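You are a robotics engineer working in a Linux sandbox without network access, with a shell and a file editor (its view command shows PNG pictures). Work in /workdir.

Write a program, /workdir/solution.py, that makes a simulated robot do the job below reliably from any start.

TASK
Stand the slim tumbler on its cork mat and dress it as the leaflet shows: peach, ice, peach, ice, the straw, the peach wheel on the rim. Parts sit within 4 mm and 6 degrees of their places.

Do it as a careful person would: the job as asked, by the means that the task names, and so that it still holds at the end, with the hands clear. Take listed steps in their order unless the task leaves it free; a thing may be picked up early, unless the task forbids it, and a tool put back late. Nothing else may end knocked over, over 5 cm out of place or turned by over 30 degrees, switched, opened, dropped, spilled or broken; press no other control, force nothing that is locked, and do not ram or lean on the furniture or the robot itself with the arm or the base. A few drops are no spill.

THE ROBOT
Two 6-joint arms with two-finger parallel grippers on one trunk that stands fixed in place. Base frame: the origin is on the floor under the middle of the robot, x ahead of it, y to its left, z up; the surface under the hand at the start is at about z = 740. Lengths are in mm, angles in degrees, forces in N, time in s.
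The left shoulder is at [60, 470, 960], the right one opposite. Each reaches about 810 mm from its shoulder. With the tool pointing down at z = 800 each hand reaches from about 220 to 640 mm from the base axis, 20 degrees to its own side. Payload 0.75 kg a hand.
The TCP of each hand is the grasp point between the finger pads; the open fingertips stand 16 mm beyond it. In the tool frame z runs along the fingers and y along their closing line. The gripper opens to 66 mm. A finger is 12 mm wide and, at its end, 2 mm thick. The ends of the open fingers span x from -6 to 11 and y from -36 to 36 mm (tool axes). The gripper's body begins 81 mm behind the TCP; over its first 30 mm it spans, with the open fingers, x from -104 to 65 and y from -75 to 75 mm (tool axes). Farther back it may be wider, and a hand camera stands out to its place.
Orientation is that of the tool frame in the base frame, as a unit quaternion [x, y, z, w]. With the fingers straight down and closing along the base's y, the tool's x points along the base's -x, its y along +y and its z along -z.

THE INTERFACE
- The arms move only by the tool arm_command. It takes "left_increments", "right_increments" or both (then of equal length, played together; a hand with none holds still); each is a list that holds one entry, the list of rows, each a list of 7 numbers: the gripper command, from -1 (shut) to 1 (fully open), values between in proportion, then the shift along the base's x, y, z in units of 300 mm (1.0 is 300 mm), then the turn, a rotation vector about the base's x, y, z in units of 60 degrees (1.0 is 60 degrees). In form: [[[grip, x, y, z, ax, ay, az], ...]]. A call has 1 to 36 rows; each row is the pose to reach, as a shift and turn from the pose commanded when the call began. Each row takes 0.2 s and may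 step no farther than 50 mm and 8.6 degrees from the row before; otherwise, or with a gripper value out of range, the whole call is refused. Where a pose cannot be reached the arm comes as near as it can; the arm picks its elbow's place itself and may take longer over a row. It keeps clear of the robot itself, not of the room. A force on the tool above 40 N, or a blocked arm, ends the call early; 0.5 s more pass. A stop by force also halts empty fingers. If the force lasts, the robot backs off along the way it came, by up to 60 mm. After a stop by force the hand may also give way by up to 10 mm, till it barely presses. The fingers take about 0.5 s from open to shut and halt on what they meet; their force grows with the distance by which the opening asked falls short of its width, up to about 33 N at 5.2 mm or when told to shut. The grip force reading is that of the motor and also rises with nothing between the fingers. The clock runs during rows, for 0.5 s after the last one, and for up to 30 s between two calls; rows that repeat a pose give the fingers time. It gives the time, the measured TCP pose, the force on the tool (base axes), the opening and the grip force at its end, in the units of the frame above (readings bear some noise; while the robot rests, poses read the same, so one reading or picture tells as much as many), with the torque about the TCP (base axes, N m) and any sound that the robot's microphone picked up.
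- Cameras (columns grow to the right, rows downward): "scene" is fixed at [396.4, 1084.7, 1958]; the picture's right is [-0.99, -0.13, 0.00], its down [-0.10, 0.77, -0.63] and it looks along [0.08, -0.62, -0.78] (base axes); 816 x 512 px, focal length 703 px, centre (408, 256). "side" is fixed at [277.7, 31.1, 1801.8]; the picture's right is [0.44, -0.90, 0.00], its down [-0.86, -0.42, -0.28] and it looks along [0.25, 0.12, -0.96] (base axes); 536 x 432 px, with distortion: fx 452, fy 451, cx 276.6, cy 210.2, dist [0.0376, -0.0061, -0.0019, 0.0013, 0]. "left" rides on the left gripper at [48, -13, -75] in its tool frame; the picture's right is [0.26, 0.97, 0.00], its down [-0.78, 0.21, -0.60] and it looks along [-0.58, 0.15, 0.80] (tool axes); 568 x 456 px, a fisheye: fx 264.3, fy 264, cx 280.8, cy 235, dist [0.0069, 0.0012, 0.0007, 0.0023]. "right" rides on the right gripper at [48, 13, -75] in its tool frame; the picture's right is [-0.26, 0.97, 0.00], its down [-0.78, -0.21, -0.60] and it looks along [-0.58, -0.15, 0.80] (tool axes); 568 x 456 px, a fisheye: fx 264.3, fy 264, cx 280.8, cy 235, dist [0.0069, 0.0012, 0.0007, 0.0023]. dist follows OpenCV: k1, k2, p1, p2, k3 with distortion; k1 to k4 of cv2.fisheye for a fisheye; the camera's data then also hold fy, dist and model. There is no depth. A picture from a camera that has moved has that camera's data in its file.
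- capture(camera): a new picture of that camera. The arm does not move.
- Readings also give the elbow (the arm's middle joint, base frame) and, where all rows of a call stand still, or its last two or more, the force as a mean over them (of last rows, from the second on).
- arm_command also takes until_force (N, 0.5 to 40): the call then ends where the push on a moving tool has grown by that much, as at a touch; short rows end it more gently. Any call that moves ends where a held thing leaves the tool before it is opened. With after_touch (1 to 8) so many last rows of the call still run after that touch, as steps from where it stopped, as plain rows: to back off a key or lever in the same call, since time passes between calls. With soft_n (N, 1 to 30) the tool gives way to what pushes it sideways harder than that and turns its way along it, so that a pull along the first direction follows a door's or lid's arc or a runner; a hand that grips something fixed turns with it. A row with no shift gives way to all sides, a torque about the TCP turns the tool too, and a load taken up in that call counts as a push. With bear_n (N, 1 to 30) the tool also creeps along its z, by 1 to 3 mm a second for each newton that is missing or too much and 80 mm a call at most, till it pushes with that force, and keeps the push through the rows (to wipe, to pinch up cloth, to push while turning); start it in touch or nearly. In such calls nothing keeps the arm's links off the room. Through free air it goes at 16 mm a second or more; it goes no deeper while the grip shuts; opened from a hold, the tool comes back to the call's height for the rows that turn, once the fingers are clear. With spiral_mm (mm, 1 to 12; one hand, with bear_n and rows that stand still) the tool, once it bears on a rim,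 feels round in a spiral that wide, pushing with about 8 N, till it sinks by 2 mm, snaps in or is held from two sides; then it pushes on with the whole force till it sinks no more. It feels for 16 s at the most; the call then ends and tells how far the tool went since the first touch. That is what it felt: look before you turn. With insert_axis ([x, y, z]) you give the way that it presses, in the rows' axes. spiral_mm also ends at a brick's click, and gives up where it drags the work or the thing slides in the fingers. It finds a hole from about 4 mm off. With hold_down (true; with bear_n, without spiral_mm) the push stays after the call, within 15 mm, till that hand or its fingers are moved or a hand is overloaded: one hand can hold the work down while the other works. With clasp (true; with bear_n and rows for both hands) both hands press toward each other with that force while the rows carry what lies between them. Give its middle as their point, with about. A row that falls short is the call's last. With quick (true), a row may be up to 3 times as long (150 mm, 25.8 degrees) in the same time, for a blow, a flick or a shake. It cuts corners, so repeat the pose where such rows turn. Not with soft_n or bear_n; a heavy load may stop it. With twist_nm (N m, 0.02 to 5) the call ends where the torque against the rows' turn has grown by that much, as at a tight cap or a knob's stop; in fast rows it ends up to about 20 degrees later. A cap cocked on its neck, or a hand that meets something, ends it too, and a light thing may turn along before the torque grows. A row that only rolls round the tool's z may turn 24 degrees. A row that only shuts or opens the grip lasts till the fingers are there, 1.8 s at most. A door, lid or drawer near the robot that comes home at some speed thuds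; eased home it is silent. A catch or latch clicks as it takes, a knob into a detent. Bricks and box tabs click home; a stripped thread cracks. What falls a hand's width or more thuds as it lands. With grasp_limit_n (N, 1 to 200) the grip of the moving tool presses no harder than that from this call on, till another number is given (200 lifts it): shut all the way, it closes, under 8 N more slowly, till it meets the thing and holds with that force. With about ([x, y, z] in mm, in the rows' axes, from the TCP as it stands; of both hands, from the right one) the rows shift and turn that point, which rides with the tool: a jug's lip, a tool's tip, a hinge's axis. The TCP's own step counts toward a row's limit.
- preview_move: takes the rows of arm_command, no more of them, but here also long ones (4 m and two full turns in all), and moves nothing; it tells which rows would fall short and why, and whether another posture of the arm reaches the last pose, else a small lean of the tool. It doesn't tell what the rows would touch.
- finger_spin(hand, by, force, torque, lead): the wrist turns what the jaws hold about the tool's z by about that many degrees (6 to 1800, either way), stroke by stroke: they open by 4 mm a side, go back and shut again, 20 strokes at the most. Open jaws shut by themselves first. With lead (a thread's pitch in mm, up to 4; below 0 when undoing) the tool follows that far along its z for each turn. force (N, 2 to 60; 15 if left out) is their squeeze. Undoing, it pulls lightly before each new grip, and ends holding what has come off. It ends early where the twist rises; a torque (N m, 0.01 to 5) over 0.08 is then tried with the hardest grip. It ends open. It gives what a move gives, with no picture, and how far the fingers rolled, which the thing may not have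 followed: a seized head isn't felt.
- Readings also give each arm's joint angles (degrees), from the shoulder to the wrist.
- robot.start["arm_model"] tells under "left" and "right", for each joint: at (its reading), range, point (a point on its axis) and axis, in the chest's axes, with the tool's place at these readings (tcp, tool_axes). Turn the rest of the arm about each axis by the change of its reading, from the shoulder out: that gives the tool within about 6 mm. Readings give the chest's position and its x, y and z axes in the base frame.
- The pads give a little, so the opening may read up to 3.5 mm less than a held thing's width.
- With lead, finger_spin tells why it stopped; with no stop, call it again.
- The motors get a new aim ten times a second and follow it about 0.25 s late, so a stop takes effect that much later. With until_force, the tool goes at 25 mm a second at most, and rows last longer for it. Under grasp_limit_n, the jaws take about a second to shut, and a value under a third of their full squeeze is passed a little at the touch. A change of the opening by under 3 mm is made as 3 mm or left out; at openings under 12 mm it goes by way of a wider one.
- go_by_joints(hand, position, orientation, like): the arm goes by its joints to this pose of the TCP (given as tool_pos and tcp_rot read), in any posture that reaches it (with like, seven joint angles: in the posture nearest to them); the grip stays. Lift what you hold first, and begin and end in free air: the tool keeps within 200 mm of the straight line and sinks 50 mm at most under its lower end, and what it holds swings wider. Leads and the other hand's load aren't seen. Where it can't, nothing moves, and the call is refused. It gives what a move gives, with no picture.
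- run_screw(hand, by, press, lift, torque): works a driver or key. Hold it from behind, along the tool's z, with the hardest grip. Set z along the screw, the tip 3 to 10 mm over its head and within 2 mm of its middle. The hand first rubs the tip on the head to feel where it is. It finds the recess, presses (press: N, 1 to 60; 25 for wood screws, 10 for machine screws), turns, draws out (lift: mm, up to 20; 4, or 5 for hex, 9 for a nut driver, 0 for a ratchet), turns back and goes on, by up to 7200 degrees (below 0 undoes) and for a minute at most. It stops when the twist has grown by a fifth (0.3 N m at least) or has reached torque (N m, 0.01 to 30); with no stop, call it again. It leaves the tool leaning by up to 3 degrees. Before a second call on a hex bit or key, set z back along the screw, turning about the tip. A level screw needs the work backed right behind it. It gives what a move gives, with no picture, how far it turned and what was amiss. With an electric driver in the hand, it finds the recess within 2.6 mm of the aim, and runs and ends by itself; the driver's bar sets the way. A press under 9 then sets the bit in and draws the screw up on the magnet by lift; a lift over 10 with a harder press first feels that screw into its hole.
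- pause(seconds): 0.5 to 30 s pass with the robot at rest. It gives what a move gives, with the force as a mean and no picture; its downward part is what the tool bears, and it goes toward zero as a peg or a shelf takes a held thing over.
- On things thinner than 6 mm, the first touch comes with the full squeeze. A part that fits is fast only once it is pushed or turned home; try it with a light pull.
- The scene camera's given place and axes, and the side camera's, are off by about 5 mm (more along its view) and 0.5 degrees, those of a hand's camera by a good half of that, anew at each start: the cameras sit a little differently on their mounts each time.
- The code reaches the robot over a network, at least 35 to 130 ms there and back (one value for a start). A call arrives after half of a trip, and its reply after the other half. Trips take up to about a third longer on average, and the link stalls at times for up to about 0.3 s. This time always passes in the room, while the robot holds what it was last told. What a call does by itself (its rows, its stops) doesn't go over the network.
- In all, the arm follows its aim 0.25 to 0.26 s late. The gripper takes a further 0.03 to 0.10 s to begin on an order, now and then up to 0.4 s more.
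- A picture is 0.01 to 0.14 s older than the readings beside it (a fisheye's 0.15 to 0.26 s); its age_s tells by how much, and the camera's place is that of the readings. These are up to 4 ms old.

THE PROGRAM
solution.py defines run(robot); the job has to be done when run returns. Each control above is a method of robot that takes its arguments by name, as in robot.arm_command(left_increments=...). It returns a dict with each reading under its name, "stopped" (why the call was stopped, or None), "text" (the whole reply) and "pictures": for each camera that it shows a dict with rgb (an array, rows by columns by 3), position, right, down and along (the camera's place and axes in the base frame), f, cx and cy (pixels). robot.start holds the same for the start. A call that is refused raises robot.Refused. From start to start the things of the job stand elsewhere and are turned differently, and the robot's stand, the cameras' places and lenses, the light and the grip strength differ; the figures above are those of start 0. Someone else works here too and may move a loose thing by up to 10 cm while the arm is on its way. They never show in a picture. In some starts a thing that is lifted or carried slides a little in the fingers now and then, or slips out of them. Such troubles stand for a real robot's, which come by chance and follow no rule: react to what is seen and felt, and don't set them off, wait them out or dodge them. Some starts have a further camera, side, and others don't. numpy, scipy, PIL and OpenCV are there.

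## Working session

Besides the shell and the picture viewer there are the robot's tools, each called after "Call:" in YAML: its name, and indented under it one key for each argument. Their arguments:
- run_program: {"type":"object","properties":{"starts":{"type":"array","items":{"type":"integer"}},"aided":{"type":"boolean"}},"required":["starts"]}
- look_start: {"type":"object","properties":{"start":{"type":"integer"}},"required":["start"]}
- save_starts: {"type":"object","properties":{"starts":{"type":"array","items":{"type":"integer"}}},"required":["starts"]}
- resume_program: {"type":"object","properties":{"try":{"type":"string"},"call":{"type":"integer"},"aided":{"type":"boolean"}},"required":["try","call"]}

Start 0 reads:
t: 0.0
left_tool_pos: [247.1, 775.1, 1002.2]
left_tcp_rot: [-0.001, 1.0, -0.009, -0.005]
left_force: [-0.1, 0.0, -0.4]
left_moment: [0.03, 0.0, -0.01]
left_grip_width: 66.0
left_finger_force: 0.0
left_joint angles: [-58.5, 1.5, 0.0, 99.3, 0.0, 80.3, -58.4]
left_elbow: [95.2, 527.1, 1258.0]
right_tool_pos: [286.0, -38.6, 1076.0]
right_tcp_rot: [-0.002, 1.0, -0.007, -0.003]
right_force: [-0.3, 0.9, -1.0]
right_moment: [-0.03, 0.02, 0.03]
right_grip_width: 66.0
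right_finger_force: 0.0
right_joint angles: [62.3, 30.4, 0.0, 42.7, 0.1, 107.8, 62.1]
right_elbow: [154.1, -290.0, 1189.1]
chest position: [0.0, 0.1, 960.0]
chest axes: [[1.0, 0.0, 0.0], [0.0, 1.0, 0.0], [0.0, 0.0, 1.0]]
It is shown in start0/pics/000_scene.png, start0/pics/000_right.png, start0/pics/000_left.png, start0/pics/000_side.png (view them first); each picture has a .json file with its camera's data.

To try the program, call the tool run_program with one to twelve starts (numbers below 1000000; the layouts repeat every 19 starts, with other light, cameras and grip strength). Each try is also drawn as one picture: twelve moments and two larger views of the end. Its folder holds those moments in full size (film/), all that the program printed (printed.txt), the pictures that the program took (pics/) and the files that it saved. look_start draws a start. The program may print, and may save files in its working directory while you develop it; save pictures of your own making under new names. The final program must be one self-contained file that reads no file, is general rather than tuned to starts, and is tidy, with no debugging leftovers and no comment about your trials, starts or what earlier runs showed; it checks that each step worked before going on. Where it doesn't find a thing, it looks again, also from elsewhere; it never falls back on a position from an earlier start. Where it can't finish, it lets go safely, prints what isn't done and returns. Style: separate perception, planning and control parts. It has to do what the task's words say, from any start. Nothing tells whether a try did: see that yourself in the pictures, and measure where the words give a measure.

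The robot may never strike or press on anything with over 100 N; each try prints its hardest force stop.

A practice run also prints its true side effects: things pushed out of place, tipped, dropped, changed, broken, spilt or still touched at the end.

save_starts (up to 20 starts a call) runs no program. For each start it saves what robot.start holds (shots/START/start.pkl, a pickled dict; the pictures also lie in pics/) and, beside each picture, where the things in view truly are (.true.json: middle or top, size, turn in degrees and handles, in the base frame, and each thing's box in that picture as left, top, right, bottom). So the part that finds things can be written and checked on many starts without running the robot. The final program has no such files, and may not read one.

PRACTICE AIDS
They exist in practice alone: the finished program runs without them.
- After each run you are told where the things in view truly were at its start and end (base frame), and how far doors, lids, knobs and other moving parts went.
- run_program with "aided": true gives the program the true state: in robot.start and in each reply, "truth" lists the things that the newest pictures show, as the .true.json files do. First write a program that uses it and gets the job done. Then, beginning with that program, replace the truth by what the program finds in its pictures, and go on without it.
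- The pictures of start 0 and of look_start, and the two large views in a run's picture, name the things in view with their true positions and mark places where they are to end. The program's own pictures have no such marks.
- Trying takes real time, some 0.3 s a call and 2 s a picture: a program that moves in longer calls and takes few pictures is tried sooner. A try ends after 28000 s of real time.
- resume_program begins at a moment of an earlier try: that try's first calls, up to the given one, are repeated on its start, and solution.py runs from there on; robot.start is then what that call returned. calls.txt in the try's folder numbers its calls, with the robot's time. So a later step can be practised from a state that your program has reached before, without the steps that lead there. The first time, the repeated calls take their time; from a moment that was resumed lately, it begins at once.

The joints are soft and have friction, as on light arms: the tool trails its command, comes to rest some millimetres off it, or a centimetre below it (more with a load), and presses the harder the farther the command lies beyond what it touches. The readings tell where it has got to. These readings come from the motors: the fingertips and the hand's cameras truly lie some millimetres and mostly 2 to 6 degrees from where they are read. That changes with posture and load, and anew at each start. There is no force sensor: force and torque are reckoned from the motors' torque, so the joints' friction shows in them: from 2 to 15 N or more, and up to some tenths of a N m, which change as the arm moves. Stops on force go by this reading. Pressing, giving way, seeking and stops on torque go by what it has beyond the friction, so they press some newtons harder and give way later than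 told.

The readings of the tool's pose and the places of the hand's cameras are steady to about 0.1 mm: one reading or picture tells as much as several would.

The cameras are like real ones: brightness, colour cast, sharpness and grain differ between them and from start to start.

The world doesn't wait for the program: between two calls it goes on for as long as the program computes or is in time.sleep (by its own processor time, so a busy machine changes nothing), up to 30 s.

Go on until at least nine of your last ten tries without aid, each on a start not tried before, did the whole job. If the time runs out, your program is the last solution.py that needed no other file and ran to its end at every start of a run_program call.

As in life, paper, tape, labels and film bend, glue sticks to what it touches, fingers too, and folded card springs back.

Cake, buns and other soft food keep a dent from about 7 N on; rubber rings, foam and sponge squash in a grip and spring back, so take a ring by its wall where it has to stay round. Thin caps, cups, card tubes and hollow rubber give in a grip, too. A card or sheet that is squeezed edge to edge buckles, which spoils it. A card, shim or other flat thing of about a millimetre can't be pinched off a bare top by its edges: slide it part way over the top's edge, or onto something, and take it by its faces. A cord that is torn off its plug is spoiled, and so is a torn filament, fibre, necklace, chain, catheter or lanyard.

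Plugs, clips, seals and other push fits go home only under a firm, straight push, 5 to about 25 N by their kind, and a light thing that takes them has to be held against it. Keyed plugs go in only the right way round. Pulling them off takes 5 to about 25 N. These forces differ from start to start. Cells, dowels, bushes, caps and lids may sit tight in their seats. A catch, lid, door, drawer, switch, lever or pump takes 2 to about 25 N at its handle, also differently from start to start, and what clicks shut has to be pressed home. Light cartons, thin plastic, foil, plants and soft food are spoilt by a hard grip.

```bash
cd /workdir; ls -laR . | head -50; nproc; free -g; python3 -c "import numpy, scipy, cv2, PIL; print(numpy.__version__, scipy.__version__, cv2.__version__, PIL.__version__)"; python3 --version; pip list 2>/dev/null
```

```text
.:
total 16
drwxr-xr-x  4 agent agent 4096 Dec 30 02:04 .
drwxr-xr-x 22 root  root  4096 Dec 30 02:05 ..
drwxr-xr-x  2 agent agent 4096 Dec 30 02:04 pics
drwxr-xr-x  3 agent agent 4096 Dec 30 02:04 start0

./pics:
total 8
drwxr-xr-x 2 agent agent 4096 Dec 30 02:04 .
drwxr-xr-x 4 agent agent 4096 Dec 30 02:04 ..

./start0:
total 12
drwxr-xr-x 3 agent agent 4096 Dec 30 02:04 .
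drwxr-xr-x 4 agent agent 4096 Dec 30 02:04 ..
drwxr-xr-x 2 agent agent 4096 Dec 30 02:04 pics

./start0/pics:
total 1600
drwxr-xr-x 2 agent agent   4096 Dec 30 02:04 .
drwxr-xr-x 3 agent agent   4096 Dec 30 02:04 ..
-rw-r--r-- 1 agent agent    272 Jan  1  1970 000_left.json
-rw-r--r-- 1 agent agent 359296 Jan  1  1970 000_left.png
-rw-r--r-- 1 agent agent    271 Jan  1  1970 000_right.json
-rw-r--r-- 1 agent agent 289686 Jan  1  1970 000_right.png
-rw-r--r-- 1 agent agent    196 Jan  1  1970 000_scene.json
-rw-r--r-- 1 agent agent 653088 Jan  1  1970 000_scene.png
-rw-r--r-- 1 agent agent    274 Jan  1  1970 000_side.json
-rw-r--r-- 1 agent agent 303869 Jan  1  1970 000_side.png
2
               total        used        free      shared  buff/cache   available
Mem:               3           0           3           0           0           3
Swap:              0           0           0
2.3.5 1.16.1 4.12.0 12.3.0
Python 3.13.15
```

View /workdir/start0/pics/000_scene.png

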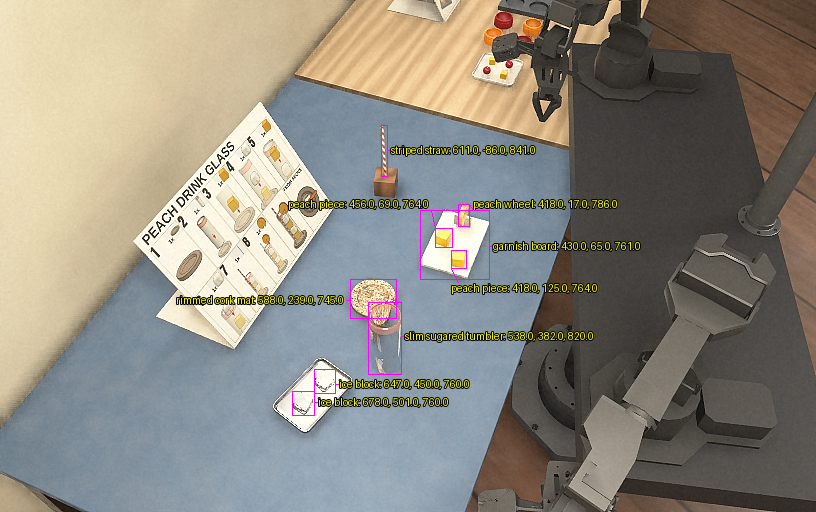

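View /workdir/start0/pics/000_right.png

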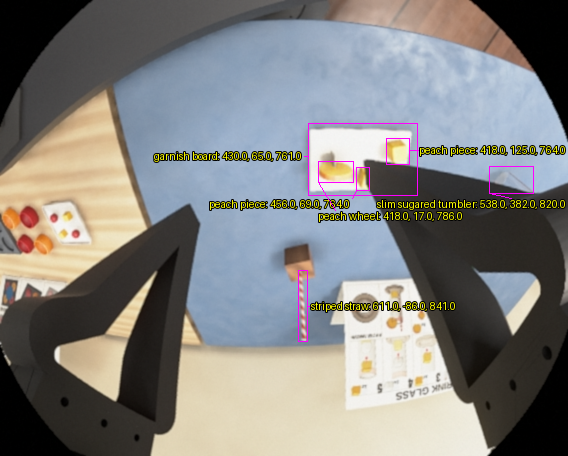

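View /workdir/start0/pics/000_left.png

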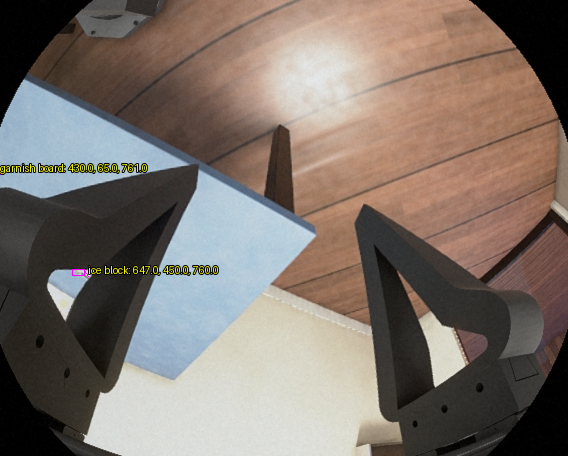

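View /workdir/start0/pics/000_side.png

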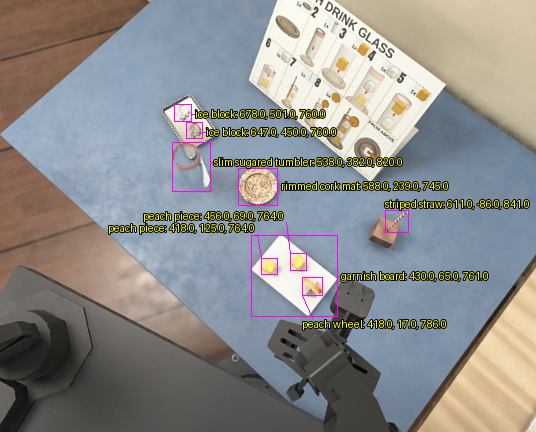

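Call:
save_starts:
  starts: [0,1,2,3,4,5,6,7,8,9,10,11,12,13,14,15,16,17,18]

```text
shots/0: start.pkl, pics/000_scene.true.json, pics/000_right.true.json, pics/000_left.true.json, pics/000_side.true.json
shots/1: start.pkl, pics/000_scene.true.json, pics/000_right.true.json, pics/000_left.true.json, pics/000_side.true.json
shots/2: start.pkl, pics/000_scene.true.json, pics/000_right.true.json, pics/000_left.true.json, pics/000_side.true.json
shots/3: start.pkl, pics/000_scene.true.json, pics/000_right.true.json, pics/000_left.true.json, pics/000_side.true.json
shots/4: start.pkl, pics/000_scene.true.json, pics/000_right.true.json, pics/000_left.true.json, pics/000_side.true.json
shots/5: start.pkl, pics/000_scene.true.json, pics/000_right.true.json, pics/000_left.true.json, pics/000_side.true.json
shots/6: start.pkl, pics/000_scene.true.json, pics/000_right.true.json, pics/000_left.true.json, pics/000_side.true.json
shots/7: start.pkl, pics/000_scene.true.json, pics/000_right.true.json, pics/000_left.true.json, pics/000_side.true.json
shots/8: start.pkl, pics/000_scene.true.json, pics/000_right.true.json, pics/000_left.true.json, pics/000_side.true.json
shots/9: start.pkl, pics/000_scene.true.json, pics/000_right.true.json, pics/000_left.true.json, pics/000_side.true.json
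shots/10: start.pkl, pics/000_scene.true.json, pics/000_right.true.json, pics/000_left.true.json, pics/000_side.true.json
shots/11: start.pkl, pics/000_scene.true.json, pics/000_right.true.json, pics/000_left.true.json, pics/000_side.true.json
shots/12: start.pkl, pics/000_scene.true.json, pics/000_right.true.json, pics/000_left.true.json, pics/000_side.true.json
shots/13: start.pkl, pics/000_scene.true.json, pics/000_right.true.json, pics/000_left.true.json, pics/000_side.true.json
shots/14: start.pkl, pics/000_scene.true.json, pics/000_right.true.json, pics/000_left.true.json, pics/000_side.true.json
shots/15: start.pkl, pics/000_scene.true.json, pics/000_right.true.json, pics/000_left.true.json, pics/000_side.true.json
shots/16: start.pkl, pics/000_scene.true.json, pics/000_right.true.json, pics/000_left.true.json, pics/000_side.true.json
shots/17: start.pkl, pics/000_scene.true.json, pics/000_right.true.json, pics/000_left.true.json, pics/000_side.true.json
shots/18: start.pkl, pics/000_scene.true.json, pics/000_right.true.json, pics/000_left.true.json, pics/000_side.true.json
```

```bash
cd /workdir; cat start0/pics/*.json; echo; ls -R shots | head -40
```

```text
{"position": [200.2, 763.3, 1077.0], "right": [-0.2595, 0.9657, -0.0135], "down": [0.7816, 0.2182, 0.5844], "along": [0.5673, 0.1411, -0.8113], "f": 264.3, "cx": 280.8, "cy": 235.0, "fy": 264.0, "dist": [0.0069, 0.0012, 0.0007, 0.0023], "model": "fisheye", "age_s": 0.213}{"position": [238.5, -26.0, 1150.9], "right": [0.2505, 0.968, -0.0156], "down": [0.782, -0.1929, 0.5927], "along": [0.5708, -0.1606, -0.8053], "f": 264.3, "cx": 280.8, "cy": 235.0, "fy": 264.0, "dist": [0.0069, 0.0012, 0.0007, 0.0023], "model": "fisheye", "age_s": 0.196}{"position": [396.4, 1084.7, 1958.0], "right": [-0.9919, -0.1273, 0.0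], "down": [-0.0992, 0.7727, -0.627], "along": [0.0798, -0.6219, -0.779], "f": 703.4, "cx": 408.0, "cy": 256.0, "age_s": 0.054}{"position": [277.7, 31.1, 1801.8], "right": [0.4372, -0.8994, 0.0], "down": [-0.8638, -0.4199, -0.2785], "along": [0.2505, 0.1218, -0.9604], "f": 452.0, "cx": 276.6, "cy": 210.2, "fy": 451.0, "dist": [0.0376, -0.0061, -0.0019, 0.0013, 0], "model": "radial", "age_s": 0.057}
shots:
0
1
10
11
12
13
14
15
16
17
18
2
3
4
5
6
7
8
9

shots/0:
pics
start.pkl

shots/0/pics:
000_left.json
000_left.png
000_left.true.json
000_right.json
000_right.png
000_right.true.json
000_scene.json
000_scene.png
000_scene.true.json
000_side.json
000_side.png
000_side.true.json

shots/1:
```

```bash
cd /workdir; cat shots/0/pics/000_scene.true.json; echo; python3 -c "
import pickle
s=pickle.load(open('shots/0/start.pkl','rb'))
for k,v in s.items():
    if k=='pictures':
        for c,p in v.items(): print(c,{a:(b.shape if a=='rgb' else b) for a,b in p.items()})
    else: print(k,':',v)
"
```

```text
{"time_s": 0.0, "things": [{"name": "rimmed cork mat", "centre": [588.0, 239.0, 745.0], "size": [96.0, 96.0, 11.0], "yaw": -75.0, "tilt": 0, "foot_top_z": [740.0, 751.0], "box": [350, 279, 396, 318]}, {"name": "slim sugared tumbler", "centre": [538.0, 382.0, 820.0], "size": [58.0, 58.0, 160.0], "yaw": -92.0, "tilt": 0, "foot_top_z": [740.0, 900.0], "box": [368, 302, 401, 374]}, {"name": "peach piece", "centre": [418.0, 125.0, 764.0], "size": [29.0, 29.0, 29.0], "yaw": -91.0, "tilt": 0, "foot_top_z": [750.0, 779.0], "box": [451, 250, 466, 268]}, {"name": "ice block", "centre": [678.0, 501.0, 760.0], "size": [34.0, 33.0, 34.0], "yaw": -112.0, "tilt": 7, "foot_top_z": [740.0, 780.0], "box": [292, 391, 314, 415]}, {"name": "peach piece", "centre": [456.0, 69.0, 764.0], "size": [29.0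, 29.0, 29.0], "yaw": -111.0, "tilt": 0, "foot_top_z": [750.0, 779.0], "box": [435, 228, 452, 247]}, {"name": "ice block", "centre": [647.0, 450.0, 760.0], "size": [34.0, 33.0, 34.0], "yaw": -126.0, "tilt": 7, "foot_top_z": [740.0, 780.0], "box": [314, 369, 335, 393]}, {"name": "peach wheel", "centre": [418.0, 17.0, 786.0], "size": [50.0, 10.0, 50.0], "yaw": -103.0, "tilt": 0, "foot_top_z": [761.0, 811.0], "box": [458, 204, 469, 226]}, {"name": "striped straw", "centre": [611.0, -86.0, 841.0], "size": [6.0, 6.0, 190.0], "yaw": -90.0, "tilt": 2, "foot_top_z": [746.0, 936.0], "box": [381, 125, 387, 176]}, {"name": "garnish board", "centre": [430.0, 65.0, 761.0], "size": [170.0, 110.0, 42.0], "yaw": -103.0, "tilt": 0, "foot_top_z": [740.0, 782.0], "box": [420, 210, 489, 279]}]}
stopped : None
text : t: 0.0
left_tool_pos: [247.1, 775.1, 1002.2]
left_tcp_rot: [-0.001, 1.0, -0.009, -0.005]
left_force: [-0.1, 0.0, -0.4]
left_moment: [0.03, 0.0, -0.01]
left_grip_width: 66.0
left_finger_force: 0.0
left_joint angles: [-58.5, 1.5, 0.0, 99.3, 0.0, 80.3, -58.4]
left_elbow: [95.2, 527.1, 1258.0]
right_tool_pos: [286.0, -38.6, 1076.0]
right_tcp_rot: [-0.002, 1.0, -0.007, -0.003]
right_force: [-0.3, 0.9, -1.0]
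right_moment: [-0.03, 0.02, 0.03]
right_grip_width: 66.0
right_finger_force: 0.0
right_joint angles: [62.3, 30.4, 0.0, 42.7, 0.1, 107.8, 62.1]
right_elbow: [154.1, -290.0, 1189.1]
chest position: [0.0, 0.1, 960.0]
chest axes: [[1.0, 0.0, 0.0], [0.0, 1.0, 0.0], [0.0, 0.0, 1.0]]
t : 0.0
left_tool_pos : [247.1, 775.1, 1002.2]
left_tcp_rot : [-0.001, 1.0, -0.009, -0.005]
left_force : [-0.1, 0.0, -0.4]
left_moment : [0.03, 0.0, -0.01]
left_grip_width : 66.0
left_finger_force : 0.0
left_joint angles : [-58.5, 1.5, 0.0, 99.3, 0.0, 80.3, -58.4]
left_elbow : [95.2, 527.1, 1258.0]
right_tool_pos : [286.0, -38.6, 1076.0]
right_tcp_rot : [-0.002, 1.0, -0.007, -0.003]
right_force : [-0.3, 0.9, -1.0]
right_moment : [-0.03, 0.02, 0.03]
right_grip_width : 66.0
right_finger_force : 0.0
right_joint angles : [62.3, 30.4, 0.0, 42.7, 0.1, 107.8, 62.1]
right_elbow : [154.1, -290.0, 1189.1]
chest position : [0.0, 0.1, 960.0]
chest axes : [[1.0, 0.0, 0.0], [0.0, 1.0, 0.0], [0.0, 0.0, 1.0]]
scene {'position': array([ 396.4, 1084.7, 1958. ]), 'right': array([-0.9919, -0.1273,  0.    ]), 'down': array([-0.0992,  0.7727, -0.627 ]), 'along': array([ 0.0798, -0.6219, -0.779 ]), 'f': 703.4, 'cx': 408.0, 'cy': 256.0, 'age_s': 0.054, 'rgb': (512, 816, 3)}
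right {'position': array([ 238.5,  -26. , 1150.9]), 'right': array([ 0.2505,  0.968 , -0.0156]), 'down': array([ 0.782 , -0.1929,  0.5927]), 'along': array([ 0.5708, -0.1606, -0.8053]), 'f': 264.3, 'cx': 280.8, 'cy': 235.0, 'fy': 264.0, 'dist': array([0.0069, 0.0012, 0.0007, 0.0023]), 'model': 'fisheye', 'age_s': 0.196, 'rgb': (456, 568, 3)}
left {'position': array([ 200.2,  763.3, 1077. ]), 'right': array([-0.2595,  0.9657, -0.0135]), 'down': array([0.7816, 0.2182, 0.5844]), 'along': array([ 0.5673,  0.1411, -0.8113]), 'f': 264.3, 'cx': 280.8, 'cy': 235.0, 'fy': 264.0, 'dist': array([0.0069, 0.0012, 0.0007, 0.0023]), 'model': 'fisheye', 'age_s': 0.213, 'rgb': (456, 568, 3)}
side {'position': array([ 277.7,   31.1, 1801.8]), 'right': array([ 0.4372, -0.8994,  0.    ]), 'down': array([-0.8638, -0.4199, -0.2785]), 'along': array([ 0.2505,  0.1218, -0.9604]), 'f': 452.0, 'cx': 276.6, 'cy': 210.2, 'fy': 451.0, 'dist': array([ 0.0376, -0.0061, -0.0019,  0.0013,  0.    ]), 'model': 'radial', 'age_s': 0.057, 'rgb': (432, 536, 3)}
arm_model : {'left': {'at': [-58.51, 1.5, 0.0, 99.35, -0.02, 80.33, -58.44], 'range': [[-175.0, 175.0], [-104.0, 70.0], [0.0, 0.0], [2.0, 178.0], [-175.0, 175.0], [-105.0, 126.0], [-175.0, 175.0]], 'point': [[60.0, 470.0, -48.1], [60.0, 470.0, 0.0], [60.0, 470.0, 0.0], [95.2, 527.4, 298.3], [197.8, 694.9, 260.7], [249.1, 778.7, 241.9], [248.0, 776.9, 137.2]], 'axis': [[0.0, 0.0, -1.0], [-0.8527, 0.5224, 0.0], [0.0, 0.0, 0.0], [-0.8527, 0.5224, 0.0], [-0.5131, -0.8375, 0.1881], [-0.8527, 0.5225, 0.0004], [0.011, 0.0172, 0.9998]], 'slides': [False, False, False, False, False, False, False], 'tcp': [247.0, 775.2, 42.2], 'tool_axes': [[-0.9999, -0.0019, 0.0103], [-0.002, 0.9999, -0.0172], [-0.0102, -0.0172, -0.9998]]}, 'right': {'at': [62.33, 30.41, 0.0, 42.67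, 0.07, 107.84, 62.07], 'range': [[-175.0, 175.0], [-104.0, 70.0], [0.0, 0.0], [2.0, 178.0], [-175.0, 175.0], [-105.0, 126.0], [-175.0, 175.0]], 'point': [[60.0, -470.0, -48.0], [60.0, -470.0, 0.0], [60.0, -470.0, 0.0], [154.4, -290.0, 228.6], [243.2, -120.5, 286.8], [287.7, -35.8, 315.9], [286.8, -37.3, 211.1]], 'axis': [[0.0, 0.0, 1.0], [-0.8856, 0.4644, 0.0], [0.0, 0.0, 0.0], [-0.8856, 0.4644, 0.0], [0.4443, 0.8473, 0.291], [-0.8858, 0.4641, 0.0011], [-0.0085, -0.0138, -0.9999]], 'slides': [False, False, False, False, False, False, False], 'tcp': [286.0, -38.6, 116.1], 'tool_axes': [[-1.0, -0.0041, 0.0077], [-0.0042, 0.9999, -0.0137], [-0.0077, -0.0138, -0.9999]]}}
```

View /workdir/shots/0/pics/000_scene.png

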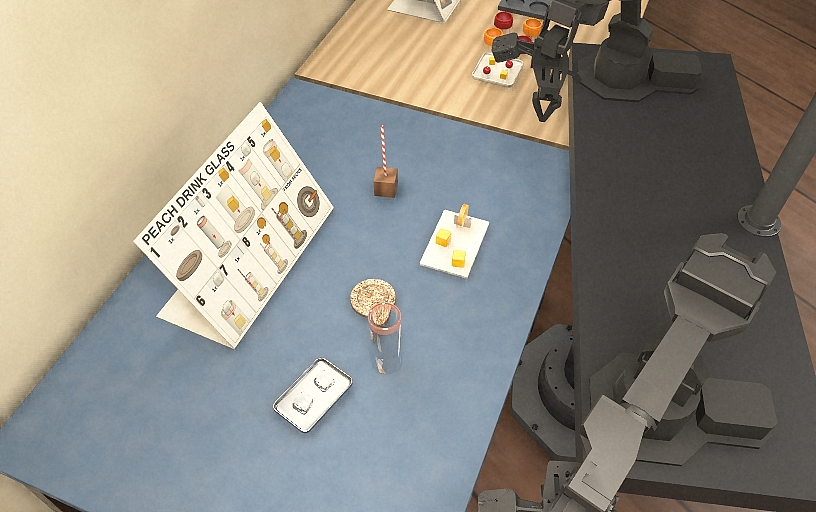

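```bash
cd /workdir; mkdir -p dev tmp; cat > dev/montage.py <<'E'
import sys, cv2, numpy as np
def montage(ims, cols, scale=1.0, labels=None):
    ims=[cv2.resize(i,None,fx=scale,fy=scale,interpolation=cv2.INTER_AREA if scale<1 else cv2.INTER_CUBIC) for i in ims]
    h=max(i.shape[0] for i in ims); w=max(i.shape[1] for i in ims)
    rows=(len(ims)+cols-1)//cols
    out=np.zeros((rows*h,cols*w,3),np.uint8)
    for k,i in enumerate(ims):
        y,x=(k//cols)*h,(k%cols)*w
        out[y:y+i.shape[0],x:x+i.shape[1]]=i
        if labels: cv2.putText(out,str(labels[k]),(x+4,y+16),cv2.FONT_HERSHEY_SIMPLEX,0.5,(0,0,255),1,cv2.LINE_AA)
    return out
if __name__=='__main__':
    o,cols,scale=sys.argv[1],int(sys.argv[2]),float(sys.argv[3]); fs=sys.argv[4:]
    cv2.imwrite(o,montage([cv2.imread(f) for f in fs],cols,scale,[ '/'.join(f.split('/')[-3:]).replace('/pics','') for f in fs]))
E
python3 dev/montage.py tmp/m1.png 3 0.75 shots/{1,2,3,4,5,6,7,8,9}/pics/000_scene.png
python3 dev/montage.py tmp/m2.png 3 0.75 shots/{10,11,12,13,14,15,16,17,18}/pics/000_scene.png
python3 - <<'E'
import json,pickle,glob
for s in range(19):
    st=pickle.load(open(f'shots/{s}/start.pkl','rb'))
    T={}
    for f in sorted(glob.glob(f'shots/{s}/pics/*.true.json')):
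        for t in json.load(open(f))['things']:
            T[(t['name'],tuple(t['centre']))]=t
    print('---',s,list(st['pictures']),st['left_tool_pos'],st['right_tool_pos'],st['chest position'],st['pictures']['scene']['position'])
    for k in sorted(T): 
        t=T[k]; print('   ',t['name'],t['centre'],t['size'],t['yaw'],t['tilt'],t['foot_top_z'])
E
```

```text
--- 0 ['scene', 'right', 'left', 'side'] [247.1, 775.1, 1002.2] [286.0, -38.6, 1076.0] [0.0, 0.1, 960.0] [ 396.4 1084.7 1958. ]
    garnish board [430.0, 65.0, 761.0] [170.0, 110.0, 42.0] -103.0 0 [740.0, 782.0]
    ice block [647.0, 450.0, 760.0] [34.0, 33.0, 34.0] -126.0 7 [740.0, 780.0]
    ice block [678.0, 501.0, 760.0] [34.0, 33.0, 34.0] -112.0 7 [740.0, 780.0]
    peach piece [418.0, 125.0, 764.0] [29.0, 29.0, 29.0] -91.0 0 [750.0, 779.0]
    peach piece [456.0, 69.0, 764.0] [29.0, 29.0, 29.0] -111.0 0 [750.0, 779.0]
    peach wheel [418.0, 17.0, 786.0] [50.0, 10.0, 50.0] -103.0 0 [761.0, 811.0]
    rimmed cork mat [588.0, 239.0, 745.0] [96.0, 96.0, 11.0] -75.0 0 [740.0, 751.0]
    slim sugared tumbler [538.0, 382.0, 820.0] [58.0, 58.0, 160.0] -92.0 0 [740.0, 900.0]
    striped straw [611.0, -86.0, 841.0] [6.0, 6.0, 190.0] -90.0 2 [746.0, 936.0]
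--- 1 ['scene', 'right', 'left', 'side'] [357.3, 297.8, 978.7] [288.6, -3.6, 1063.0] [0.2, -0.1, 960.0] [ 411.8  894.  1449.4]
    garnish board [416.0, 85.0, 761.0] [170.0, 110.0, 42.0] -127.0 0 [740.0, 782.0]
    ice block [605.0, 595.0, 760.0] [34.0, 33.0, 34.0] -78.0 7 [740.0, 780.0]
    ice block [609.0, 535.0, 760.0] [34.0, 33.0, 34.0] -92.0 7 [740.0, 780.0]
    peach piece [429.0, 144.0, 764.0] [29.0, 29.0, 29.0] -115.0 0 [750.0, 779.0]
    peach piece [442.0, 78.0, 764.0] [29.0, 29.0, 29.0] -135.0 0 [750.0, 779.0]
    peach wheel [387.0, 45.0, 786.0] [50.0, 10.0, 50.0] -127.0 0 [761.0, 811.0]
    rimmed cork mat [581.0, 267.0, 745.0] [96.0, 96.0, 11.0] -120.0 0 [740.0, 751.0]
    slim sugared tumbler [449.0, 379.0, 820.0] [58.0, 58.0, 160.0] -112.0 0 [740.0, 900.0]
    steel ice pan [610.0, 567.0, 746.0] [140.0, 90.0, 12.0] -86.0 0 [740.0, 752.0]
    striped straw [571.0, -100.0, 841.0] [6.0, 6.0, 190.0] -68.0 2 [746.0, 936.0]
    wooden straw stand [568.0, -100.0, 765.0] [50.0, 50.0, 50.0] -68.0 0 [740.0, 790.0]
--- 2 ['scene', 'right', 'left', 'side'] [431.8, 364.5, 980.4] [277.6, -77.1, 1062.8] [0.1, 0.1, 959.9] [ 480.   882.4 1869.3]
    garnish board [425.0, 20.0, 761.0] [170.0, 110.0, 42.0] -140.0 0 [740.0, 782.0]
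    ice block [543.0, 458.0, 760.0] [34.0, 33.0, 34.0] -124.0 7 [740.0, 780.0]
    ice block [571.0, 510.0, 760.0] [34.0, 33.0, 34.0] -110.0 7 [740.0, 780.0]
    peach piece [449.0, 8.0, 764.0] [29.0, 29.0, 29.0] -148.0 0 [750.0, 779.0]
    peach piece [451.0, 75.0, 764.0] [29.0, 29.0, 29.0] -128.0 0 [750.0, 779.0]
    peach wheel [387.0, -12.0, 786.0] [50.0, 10.0, 50.0] -140.0 0 [761.0, 811.0]
    rimmed cork mat [547.0, 239.0, 745.0] [96.0, 96.0, 11.0] -102.0 0 [740.0, 751.0]
    slim sugared tumbler [469.0, 361.0, 820.0] [58.0, 58.0, 160.0] -86.0 0 [740.0, 900.0]
    steel ice pan [559.0, 484.0, 746.0] [140.0, 90.0, 12.0] -118.0 0 [740.0, 752.0]
    striped straw [626.0, -135.0, 841.0] [6.0, 6.0, 190.0] -140.0 2 [746.0, 936.0]
--- 3 ['scene', 'right', 'left', 'side'] [350.6, 226.6, 1046.5] [284.2, -50.9, 1064.2] [0.1, -0.0, 960.2] [ 356.6  847.8 1460.2]
    garnish board [380.0, 62.0, 761.0] [170.0, 110.0, 42.0] -139.0 0 [740.0, 782.0]
    ice block [598.0, 549.0, 760.0] [34.0, 33.0, 34.0] -62.0 7 [740.0, 780.0]
    ice block [618.0, 493.0, 760.0] [34.0, 33.0, 34.0] -76.0 7 [740.0, 780.0]
    peach piece [403.0, 49.0, 764.0] [29.0, 29.0, 29.0] -147.0 0 [750.0, 779.0]
    peach piece [405.0, 117.0, 764.0] [29.0, 29.0, 29.0] -127.0 0 [750.0, 779.0]
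    peach wheel [342.0, 29.0, 786.0] [50.0, 10.0, 50.0] -139.0 0 [761.0, 811.0]
    rimmed cork mat [563.0, 213.0, 745.0] [96.0, 96.0, 11.0] -118.0 0 [740.0, 751.0]
    slim sugared tumbler [519.0, 400.0, 820.0] [58.0, 58.0, 160.0] -82.0 0 [740.0, 900.0]
    striped straw [495.0, -83.0, 841.0] [6.0, 6.0, 190.0] -134.0 2 [746.0, 936.0]
    wooden straw stand [494.0, -80.0, 765.0] [50.0, 50.0, 50.0] -134.0 0 [740.0, 790.0]
--- 4 ['scene', 'right', 'left', 'side'] [361.0, 310.9, 1071.7] [350.5, -34.7, 993.3] [0.0, -0.0, 960.0] [ 444.6  796.  1490.3]
    garnish board [462.0, 84.0, 761.0] [170.0, 110.0, 42.0] -111.0 0 [740.0, 782.0]
    ice block [578.0, 479.0, 760.0] [34.0, 33.0, 34.0] -109.0 7 [740.0, 780.0]
    ice block [592.0, 536.0, 760.0] [34.0, 33.0, 34.0] -95.0 7 [740.0, 780.0]
    peach piece [458.0, 144.0, 764.0] [29.0, 29.0, 29.0] -99.0 0 [750.0, 779.0]
    peach piece [489.0, 84.0, 764.0] [29.0, 29.0, 29.0] -119.0 0 [750.0, 779.0]
    peach wheel [444.0, 37.0, 786.0] [50.0, 10.0, 50.0] -111.0 0 [761.0, 811.0]
    rimmed cork mat [574.0, 240.0, 745.0] [96.0, 96.0, 11.0] -114.0 0 [740.0, 751.0]
    slim sugared tumbler [684.0, 384.0, 820.0] [58.0, 58.0, 160.0] -123.0 0 [740.0, 900.0]
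    steel ice pan [587.0, 508.0, 746.0] [140.0, 90.0, 12.0] -103.0 0 [740.0, 752.0]
    striped straw [574.0, -179.0, 841.0] [6.0, 6.0, 190.0] -74.0 2 [746.0, 936.0]
    wooden straw stand [571.0, -178.0, 765.0] [50.0, 50.0, 50.0] -74.0 0 [740.0, 790.0]
--- 5 ['scene', 'right', 'left', 'side'] [451.6, 342.9, 1015.0] [348.4, -51.2, 970.2] [0.2, -0.1, 960.1] [ -76.4 -461.6 1821.5]
    garnish board [387.0, 54.0, 761.0] [170.0, 110.0, 42.0] -126.0 0 [740.0, 782.0]
    ice block [523.0, 546.0, 760.0] [34.0, 33.0, 34.0] -141.0 7 [740.0, 780.0]
    ice block [565.0, 588.0, 760.0] [34.0, 33.0, 34.0] -127.0 7 [740.0, 780.0]
    peach piece [399.0, 113.0, 764.0] [29.0, 29.0, 29.0] -114.0 0 [750.0, 779.0]
    peach piece [413.0, 47.0, 764.0] [29.0, 29.0, 29.0] -134.0 0 [750.0, 779.0]
    peach wheel [357.0, 13.0, 786.0] [50.0, 10.0, 50.0] -126.0 0 [761.0, 811.0]
    rimmed cork mat [565.0, 268.0, 745.0] [96.0, 96.0, 11.0] -121.0 0 [740.0, 751.0]
    slim sugared tumbler [495.0, 384.0, 820.0] [58.0, 58.0, 160.0] -97.0 0 [740.0, 900.0]
    steel ice pan [546.0, 566.0, 746.0] [140.0, 90.0, 12.0] -135.0 0 [740.0, 752.0]
    striped straw [569.0, -178.0, 841.0] [6.0, 6.0, 190.0] -77.0 2 [746.0, 936.0]
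    wooden straw stand [566.0, -177.0, 765.0] [50.0, 50.0, 50.0] -77.0 0 [740.0, 790.0]
--- 6 ['scene', 'right', 'left', 'side'] [396.6, 336.2, 1010.9] [286.5, -32.0, 1070.2] [0.1, 0.0, 960.1] [ 257.8 1198.4 1612.8]
    garnish board [437.0, 103.0, 761.0] [170.0, 110.0, 42.0] -136.0 0 [740.0, 782.0]
    ice block [576.0, 610.0, 760.0] [34.0, 33.0, 34.0] -63.0 7 [740.0, 780.0]
    ice block [594.0, 554.0, 760.0] [34.0, 33.0, 34.0] -77.0 7 [740.0, 780.0]
    peach piece [459.0, 159.0, 764.0] [29.0, 29.0, 29.0] -124.0 0 [750.0, 779.0]
    peach piece [461.0, 92.0, 764.0] [29.0, 29.0, 29.0] -144.0 0 [750.0, 779.0]
    peach wheel [401.0, 68.0, 786.0] [50.0, 10.0, 50.0] -136.0 0 [761.0, 811.0]
    rimmed cork mat [566.0, 216.0, 745.0] [96.0, 96.0, 11.0] -112.0 0 [740.0, 751.0]
    slim sugared tumbler [550.0, 397.0, 820.0] [58.0, 58.0, 160.0] -82.0 0 [740.0, 900.0]
    steel ice pan [586.0, 584.0, 746.0] [140.0, 90.0, 12.0] -71.0 0 [740.0, 752.0]
    striped straw [375.0, -70.0, 841.0] [6.0, 6.0, 190.0] -136.0 2 [746.0, 936.0]
    wooden straw stand [375.0, -67.0, 765.0] [50.0, 50.0, 50.0] -136.0 0 [740.0, 790.0]
--- 7 ['scene', 'right', 'left', 'side'] [362.2, 265.2, 1039.2] [287.8, -5.0, 947.5] [0.0, 0.1, 960.2] [ 632.5  861.6 1438.9]
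    garnish board [378.0, 79.0, 761.0] [170.0, 110.0, 42.0] -123.0 0 [740.0, 782.0]
    ice block [504.0, 479.0, 760.0] [34.0, 33.0, 34.0] -106.0 7 [740.0, 780.0]
    ice block [515.0, 537.0, 760.0] [34.0, 33.0, 34.0] -92.0 7 [740.0, 780.0]
    peach piece [388.0, 139.0, 764.0] [29.0, 29.0, 29.0] -111.0 0 [750.0, 779.0]
    peach piece [405.0, 74.0, 764.0] [29.0, 29.0, 29.0] -131.0 0 [750.0, 779.0]
    peach wheel [351.0, 37.0, 786.0] [50.0, 10.0, 50.0] -123.0 0 [761.0, 811.0]
    rimmed cork mat [543.0, 218.0, 745.0] [96.0, 96.0, 11.0] -120.0 0 [740.0, 751.0]
    slim sugared tumbler [612.0, 392.0, 820.0] [58.0, 58.0, 160.0] -141.0 0 [740.0, 900.0]
    steel ice pan [512.0, 509.0, 746.0] [140.0, 90.0, 12.0] -100.0 0 [740.0, 752.0]
    striped straw [469.0, -64.0, 841.0] [6.0, 6.0, 190.0] -137.0 2 [746.0, 936.0]
    wooden straw stand [469.0, -61.0, 765.0] [50.0, 50.0, 50.0] -137.0 0 [740.0, 790.0]
--- 8 ['scene', 'right', 'left', 'side'] [349.2, 229.7, 1072.5] [345.1, -73.1, 1007.8] [-0.1, 0.0, 960.0] [ 486.   961.3 1333.2]
    garnish board [467.0, 46.0, 761.0] [170.0, 110.0, 42.0] -134.0 0 [740.0, 782.0]
    ice block [657.0, 519.0, 760.0] [34.0, 33.0, 34.0] -131.0 7 [740.0, 780.0]
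    ice block [691.0, 567.0, 760.0] [34.0, 33.0, 34.0] -117.0 7 [740.0, 780.0]
    peach piece [488.0, 102.0, 764.0] [29.0, 29.0, 29.0] -122.0 0 [750.0, 779.0]
    peach piece [492.0, 35.0, 764.0] [29.0, 29.0, 29.0] -142.0 0 [750.0, 779.0]
    peach wheel [432.0, 10.0, 786.0] [50.0, 10.0, 50.0] -134.0 0 [761.0, 811.0]
    rimmed cork mat [598.0, 261.0, 745.0] [96.0, 96.0, 11.0] -119.0 0 [740.0, 751.0]
    slim sugared tumbler [560.0, 421.0, 820.0] [58.0, 58.0, 160.0] -118.0 0 [740.0, 900.0]
    striped straw [484.0, -100.0, 841.0] [6.0, 6.0, 190.0] -116.0 2 [746.0, 936.0]
    wooden straw stand [482.0, -97.0, 765.0] [50.0, 50.0, 50.0] -116.0 0 [740.0, 790.0]
--- 9 ['scene', 'right', 'left', 'side'] [363.9, 378.4, 1043.1] [288.1, -5.0, 1000.4] [-0.1, -0.1, 959.9] [ 394.2  913.7 1375.4]
    garnish board [412.0, 101.0, 761.0] [170.0, 110.0, 42.0] -100.0 0 [740.0, 782.0]
    ice block [643.0, 493.0, 760.0] [34.0, 33.0, 34.0] -151.0 7 [740.0, 780.0]
    ice block [692.0, 526.0, 760.0] [34.0, 33.0, 34.0] -137.0 7 [740.0, 780.0]
    peach piece [396.0, 159.0, 764.0] [29.0, 29.0, 29.0] -88.0 0 [750.0, 779.0]
    peach piece [438.0, 106.0, 764.0] [29.0, 29.0, 29.0] -108.0 0 [750.0, 779.0]
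    peach wheel [403.0, 51.0, 786.0] [50.0, 10.0, 50.0] -100.0 0 [761.0, 811.0]
    rimmed cork mat [556.0, 233.0, 745.0] [96.0, 96.0, 11.0] -69.0 0 [740.0, 751.0]
    slim sugared tumbler [545.0, 398.0, 820.0] [58.0, 58.0, 160.0] -106.0 0 [740.0, 900.0]
    steel ice pan [670.0, 508.0, 746.0] [140.0, 90.0, 12.0] -145.0 0 [740.0, 752.0]
    striped straw [595.0, -93.0, 841.0] [6.0, 6.0, 190.0] -82.0 2 [746.0, 936.0]
    wooden straw stand [593.0, -92.0, 765.0] [50.0, 50.0, 50.0] -82.0 0 [740.0, 790.0]
--- 10 ['scene', 'right', 'left', 'side'] [394.9, 342.5, 1030.6] [349.1, -46.5, 1011.4] [0.0, -0.1, 959.8] [  49.1 1025.2 1648.1]
    garnish board [391.0, 69.0, 761.0] [170.0, 110.0, 42.0] -125.0 0 [740.0, 782.0]
    ice block [593.0, 538.0, 760.0] [34.0, 33.0, 34.0] -76.0 7 [740.0, 780.0]
    ice block [598.0, 479.0, 760.0] [34.0, 33.0, 34.0] -90.0 7 [740.0, 780.0]
    peach piece [401.0, 129.0, 764.0] [29.0, 29.0, 29.0] -113.0 0 [750.0, 779.0]
    peach piece [417.0, 63.0, 764.0] [29.0, 29.0, 29.0] -133.0 0 [750.0, 779.0]
    peach wheel [362.0, 28.0, 786.0] [50.0, 10.0, 50.0] -125.0 0 [761.0, 811.0]
    rimmed cork mat [575.0, 218.0, 745.0] [96.0, 96.0, 11.0] -111.0 0 [740.0, 751.0]
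    slim sugared tumbler [532.0, 345.0, 820.0] [58.0, 58.0, 160.0] -105.0 0 [740.0, 900.0]
    steel ice pan [598.0, 511.0, 746.0] [140.0, 90.0, 12.0] -84.0 0 [740.0, 752.0]
    striped straw [542.0, -103.0, 841.0] [6.0, 6.0, 190.0] -85.0 2 [746.0, 936.0]
    wooden straw stand [539.0, -102.0, 765.0] [50.0, 50.0, 50.0] -85.0 0 [740.0, 790.0]
--- 11 ['scene', 'right', 'left', 'side'] [356.3, 303.9, 1051.3] [283.4, -54.4, 1047.5] [-0.0, 0.0, 960.0] [ 442.8  905.2 1374.3]
    garnish board [446.0, 62.0, 761.0] [170.0, 110.0, 42.0] -140.0 0 [740.0, 782.0]
    ice block [593.0, 461.0, 760.0] [34.0, 33.0, 34.0] -106.0 7 [740.0, 780.0]
    ice block [604.0, 519.0, 760.0] [34.0, 33.0, 34.0] -92.0 7 [740.0, 780.0]
    peach piece [470.0, 49.0, 764.0] [29.0, 29.0, 29.0] -148.0 0 [750.0, 779.0]
    peach piece [472.0, 116.0, 764.0] [29.0, 29.0, 29.0] -128.0 0 [750.0, 779.0]
    peach wheel [408.0, 29.0, 786.0] [50.0, 10.0, 50.0] -140.0 0 [761.0, 811.0]
    rimmed cork mat [547.0, 252.0, 745.0] [96.0, 96.0, 11.0] -104.0 0 [740.0, 751.0]
    slim sugared tumbler [663.0, 375.0, 820.0] [58.0, 58.0, 160.0] -128.0 0 [740.0, 900.0]
    steel ice pan [601.0, 491.0, 746.0] [140.0, 90.0, 12.0] -100.0 0 [740.0, 752.0]
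    striped straw [555.0, -102.0, 841.0] [6.0, 6.0, 190.0] -113.0 2 [746.0, 936.0]
    wooden straw stand [553.0, -100.0, 765.0] [50.0, 50.0, 50.0] -113.0 0 [740.0, 790.0]
--- 12 ['scene', 'right', 'left', 'side'] [464.2, 368.5, 1017.7] [349.4, -46.9, 1015.9] [0.1, -0.1, 960.1] [ 166.6 1218.6 1552.6]
    garnish board [395.0, 44.0, 761.0] [170.0, 110.0, 42.0] -111.0 0 [740.0, 782.0]
    ice block [682.0, 533.0, 760.0] [34.0, 33.0, 34.0] -134.0 7 [740.0, 780.0]
    ice block [719.0, 579.0, 760.0] [34.0, 33.0, 34.0] -120.0 7 [740.0, 780.0]
    peach piece [391.0, 105.0, 764.0] [29.0, 29.0, 29.0] -99.0 0 [750.0, 779.0]
    peach piece [422.0, 45.0, 764.0] [29.0, 29.0, 29.0] -119.0 0 [750.0, 779.0]
    peach wheel [378.0, -2.0, 786.0] [50.0, 10.0, 50.0] -111.0 0 [761.0, 811.0]
    rimmed cork mat [584.0, 279.0, 745.0] [96.0, 96.0, 11.0] -128.0 0 [740.0, 751.0]
    slim sugared tumbler [686.0, 398.0, 820.0] [58.0, 58.0, 160.0] -130.0 0 [740.0, 900.0]
    steel ice pan [703.0, 555.0, 746.0] [140.0, 90.0, 12.0] -128.0 0 [740.0, 752.0]
    striped straw [597.0, -68.0, 841.0] [6.0, 6.0, 190.0] -66.0 2 [746.0, 936.0]
    wooden straw stand [594.0, -67.0, 765.0] [50.0, 50.0, 50.0] -66.0 0 [740.0, 790.0]
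--- 13 ['scene', 'right', 'left', 'side'] [333.8, 313.4, 1044.5] [285.2, -42.8, 1070.7] [-0.0, -0.2, 960.0] [ 401.3 1566.4 1816.4]
    garnish board [412.0, 55.0, 761.0] [170.0, 110.0, 42.0] -123.0 0 [740.0, 782.0]
    ice block [672.0, 529.0, 760.0] [34.0, 33.0, 34.0] -95.0 7 [740.0, 780.0]
    ice block [672.0, 588.0, 760.0] [34.0, 33.0, 34.0] -81.0 7 [740.0, 780.0]
    peach piece [421.0, 115.0, 764.0] [29.0, 29.0, 29.0] -111.0 0 [750.0, 779.0]
    peach piece [438.0, 50.0, 764.0] [29.0, 29.0, 29.0] -131.0 0 [750.0, 779.0]
    peach wheel [384.0, 13.0, 786.0] [50.0, 10.0, 50.0] -123.0 0 [761.0, 811.0]
    rimmed cork mat [545.0, 230.0, 745.0] [96.0, 96.0, 11.0] -102.0 0 [740.0, 751.0]
    slim sugared tumbler [651.0, 373.0, 820.0] [58.0, 58.0, 160.0] -78.0 0 [740.0, 900.0]
    striped straw [499.0, -150.0, 841.0] [6.0, 6.0, 190.0] -106.0 2 [746.0, 936.0]
    wooden straw stand [497.0, -148.0, 765.0] [50.0, 50.0, 50.0] -106.0 0 [740.0, 790.0]
--- 14 ['scene', 'right', 'left', 'side'] [330.3, 255.4, 1025.7] [287.5, -11.6, 947.0] [-0.1, 0.0, 960.1] [ 118.5 1293.8 2078.5]
    garnish board [401.0, 50.0, 761.0] [170.0, 110.0, 42.0] -139.0 0 [740.0, 782.0]
    ice block [559.0, 556.0, 760.0] [34.0, 33.0, 34.0] -130.0 7 [740.0, 780.0]
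    ice block [592.0, 606.0, 760.0] [34.0, 33.0, 34.0] -116.0 7 [740.0, 780.0]
    peach piece [425.0, 38.0, 764.0] [29.0, 29.0, 29.0] -147.0 0 [750.0, 779.0]
    peach piece [425.0, 105.0, 764.0] [29.0, 29.0, 29.0] -127.0 0 [750.0, 779.0]
    peach wheel [363.0, 17.0, 786.0] [50.0, 10.0, 50.0] -139.0 0 [761.0, 811.0]
    rimmed cork mat [592.0, 264.0, 745.0] [96.0, 96.0, 11.0] -87.0 0 [740.0, 751.0]
    slim sugared tumbler [541.0, 417.0, 820.0] [58.0, 58.0, 160.0] -96.0 0 [740.0, 900.0]
    striped straw [525.0, -192.0, 841.0] [6.0, 6.0, 190.0] -84.0 2 [746.0, 936.0]
    wooden straw stand [523.0, -190.0, 765.0] [50.0, 50.0, 50.0] -84.0 0 [740.0, 790.0]
--- 15 ['scene', 'right', 'left', 'side'] [244.2, 780.3, 966.4] [288.6, -15.4, 1060.1] [0.1, 0.2, 959.9] [ 451.3 1026.2 1560.3]
    garnish board [435.0, 59.0, 761.0] [170.0, 110.0, 42.0] -102.0 0 [740.0, 782.0]
    ice block [610.0, 499.0, 760.0] [34.0, 33.0, 34.0] -147.0 7 [740.0, 780.0]
    ice block [657.0, 535.0, 760.0] [34.0, 33.0, 34.0] -133.0 7 [740.0, 780.0]
    peach piece [423.0, 118.0, 764.0] [29.0, 29.0, 29.0] -90.0 0 [750.0, 779.0]
    peach piece [462.0, 63.0, 764.0] [29.0, 29.0, 29.0] -110.0 0 [750.0, 779.0]
    peach wheel [425.0, 10.0, 786.0] [50.0, 10.0, 50.0] -102.0 0 [761.0, 811.0]
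    rimmed cork mat [584.0, 267.0, 745.0] [96.0, 96.0, 11.0] -120.0 0 [740.0, 751.0]
    slim sugared tumbler [531.0, 385.0, 820.0] [58.0, 58.0, 160.0] -138.0 0 [740.0, 900.0]
    striped straw [475.0, -151.0, 841.0] [6.0, 6.0, 190.0] -138.0 2 [746.0, 936.0]
    wooden straw stand [474.0, -148.0, 765.0] [50.0, 50.0, 50.0] -138.0 0 [740.0, 790.0]
--- 16 ['scene', 'right', 'left', 'side'] [348.7, 297.8, 1055.9] [288.2, -4.2, 1047.7] [-0.1, 0.1, 959.9] [ 311.6  958.  1363.2]
    garnish board [396.0, 66.0, 761.0] [170.0, 110.0, 42.0] -68.0 0 [740.0, 782.0]
    ice block [624.0, 615.0, 760.0] [34.0, 33.0, 34.0] -75.0 7 [740.0, 780.0]
    ice block [631.0, 556.0, 760.0] [34.0, 33.0, 34.0] -89.0 7 [740.0, 780.0]
    peach piece [352.0, 108.0, 764.0] [29.0, 29.0, 29.0] -56.0 0 [750.0, 779.0]
    peach piece [415.0, 85.0, 764.0] [29.0, 29.0, 29.0] -76.0 0 [750.0, 779.0]
    peach wheel [415.0, 20.0, 786.0] [50.0, 10.0, 50.0] -68.0 0 [761.0, 811.0]
    rimmed cork mat [563.0, 256.0, 745.0] [96.0, 96.0, 11.0] -78.0 0 [740.0, 751.0]
    slim sugared tumbler [534.0, 423.0, 820.0] [58.0, 58.0, 160.0] -75.0 0 [740.0, 900.0]
    striped straw [513.0, -105.0, 841.0] [6.0, 6.0, 190.0] -88.0 2 [746.0, 936.0]
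    wooden straw stand [511.0, -104.0, 765.0] [50.0, 50.0, 50.0] -88.0 0 [740.0, 790.0]
--- 17 ['scene', 'right', 'left', 'side'] [409.5, 326.7, 1018.8] [287.2, -25.9, 1073.5] [-0.1, 0.1, 960.0] [ 850.2 -207.9 1639.5]
    garnish board [473.0, 62.0, 761.0] [170.0, 110.0, 42.0] -141.0 0 [740.0, 782.0]
    ice block [512.0, 545.0, 760.0] [34.0, 33.0, 34.0] -97.0 7 [740.0, 780.0]
    ice block [514.0, 605.0, 760.0] [34.0, 33.0, 34.0] -83.0 7 [740.0, 780.0]
    peach piece [496.0, 49.0, 764.0] [29.0, 29.0, 29.0] -149.0 0 [750.0, 779.0]
    peach piece [500.0, 116.0, 764.0] [29.0, 29.0, 29.0] -129.0 0 [750.0, 779.0]
    peach wheel [434.0, 31.0, 786.0] [50.0, 10.0, 50.0] -141.0 0 [761.0, 811.0]
    rimmed cork mat [592.0, 258.0, 745.0] [96.0, 96.0, 11.0] -116.0 0 [740.0, 751.0]
    slim sugared tumbler [490.0, 399.0, 820.0] [58.0, 58.0, 160.0] -140.0 0 [740.0, 900.0]
    steel ice pan [515.0, 576.0, 746.0] [140.0, 90.0, 12.0] -91.0 0 [740.0, 752.0]
    striped straw [562.0, -190.0, 841.0] [6.0, 6.0, 190.0] -134.0 2 [746.0, 936.0]
    wooden straw stand [561.0, -188.0, 765.0] [50.0, 50.0, 50.0] -134.0 0 [740.0, 790.0]
--- 18 ['scene', 'right', 'left', 'side'] [374.8, 346.9, 1033.3] [286.8, -26.4, 1014.4] [0.2, -0.1, 959.9] [ 322.   975.6 1372.8]
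    garnish board [434.0, 78.0, 761.0] [170.0, 110.0, 42.0] -88.0 0 [740.0, 782.0]
    ice block [559.0, 580.0, 760.0] [34.0, 33.0, 34.0] -107.0 7 [740.0, 780.0]
    ice block [571.0, 639.0, 760.0] [34.0, 33.0, 34.0] -93.0 7 [740.0, 780.0]
    peach piece [406.0, 132.0, 764.0] [29.0, 29.0, 29.0] -76.0 0 [750.0, 779.0]
    peach piece [458.0, 89.0, 764.0] [29.0, 29.0, 29.0] -96.0 0 [750.0, 779.0]
    peach wheel [435.0, 28.0, 786.0] [50.0, 10.0, 50.0] -88.0 0 [761.0, 811.0]
    rimmed cork mat [580.0, 237.0, 745.0] [96.0, 96.0, 11.0] -85.0 0 [740.0, 751.0]
    slim sugared tumbler [715.0, 357.0, 820.0] [58.0, 58.0, 160.0] -101.0 0 [740.0, 900.0]
    steel ice pan [567.0, 610.0, 746.0] [140.0, 90.0, 12.0] -101.0 0 [740.0, 752.0]
    striped straw [494.0, -111.0, 841.0] [6.0, 6.0, 190.0] -79.0 2 [746.0, 936.0]
    wooden straw stand [491.0, -110.0, 765.0] [50.0, 50.0, 50.0] -79.0 0 [740.0, 790.0]
```

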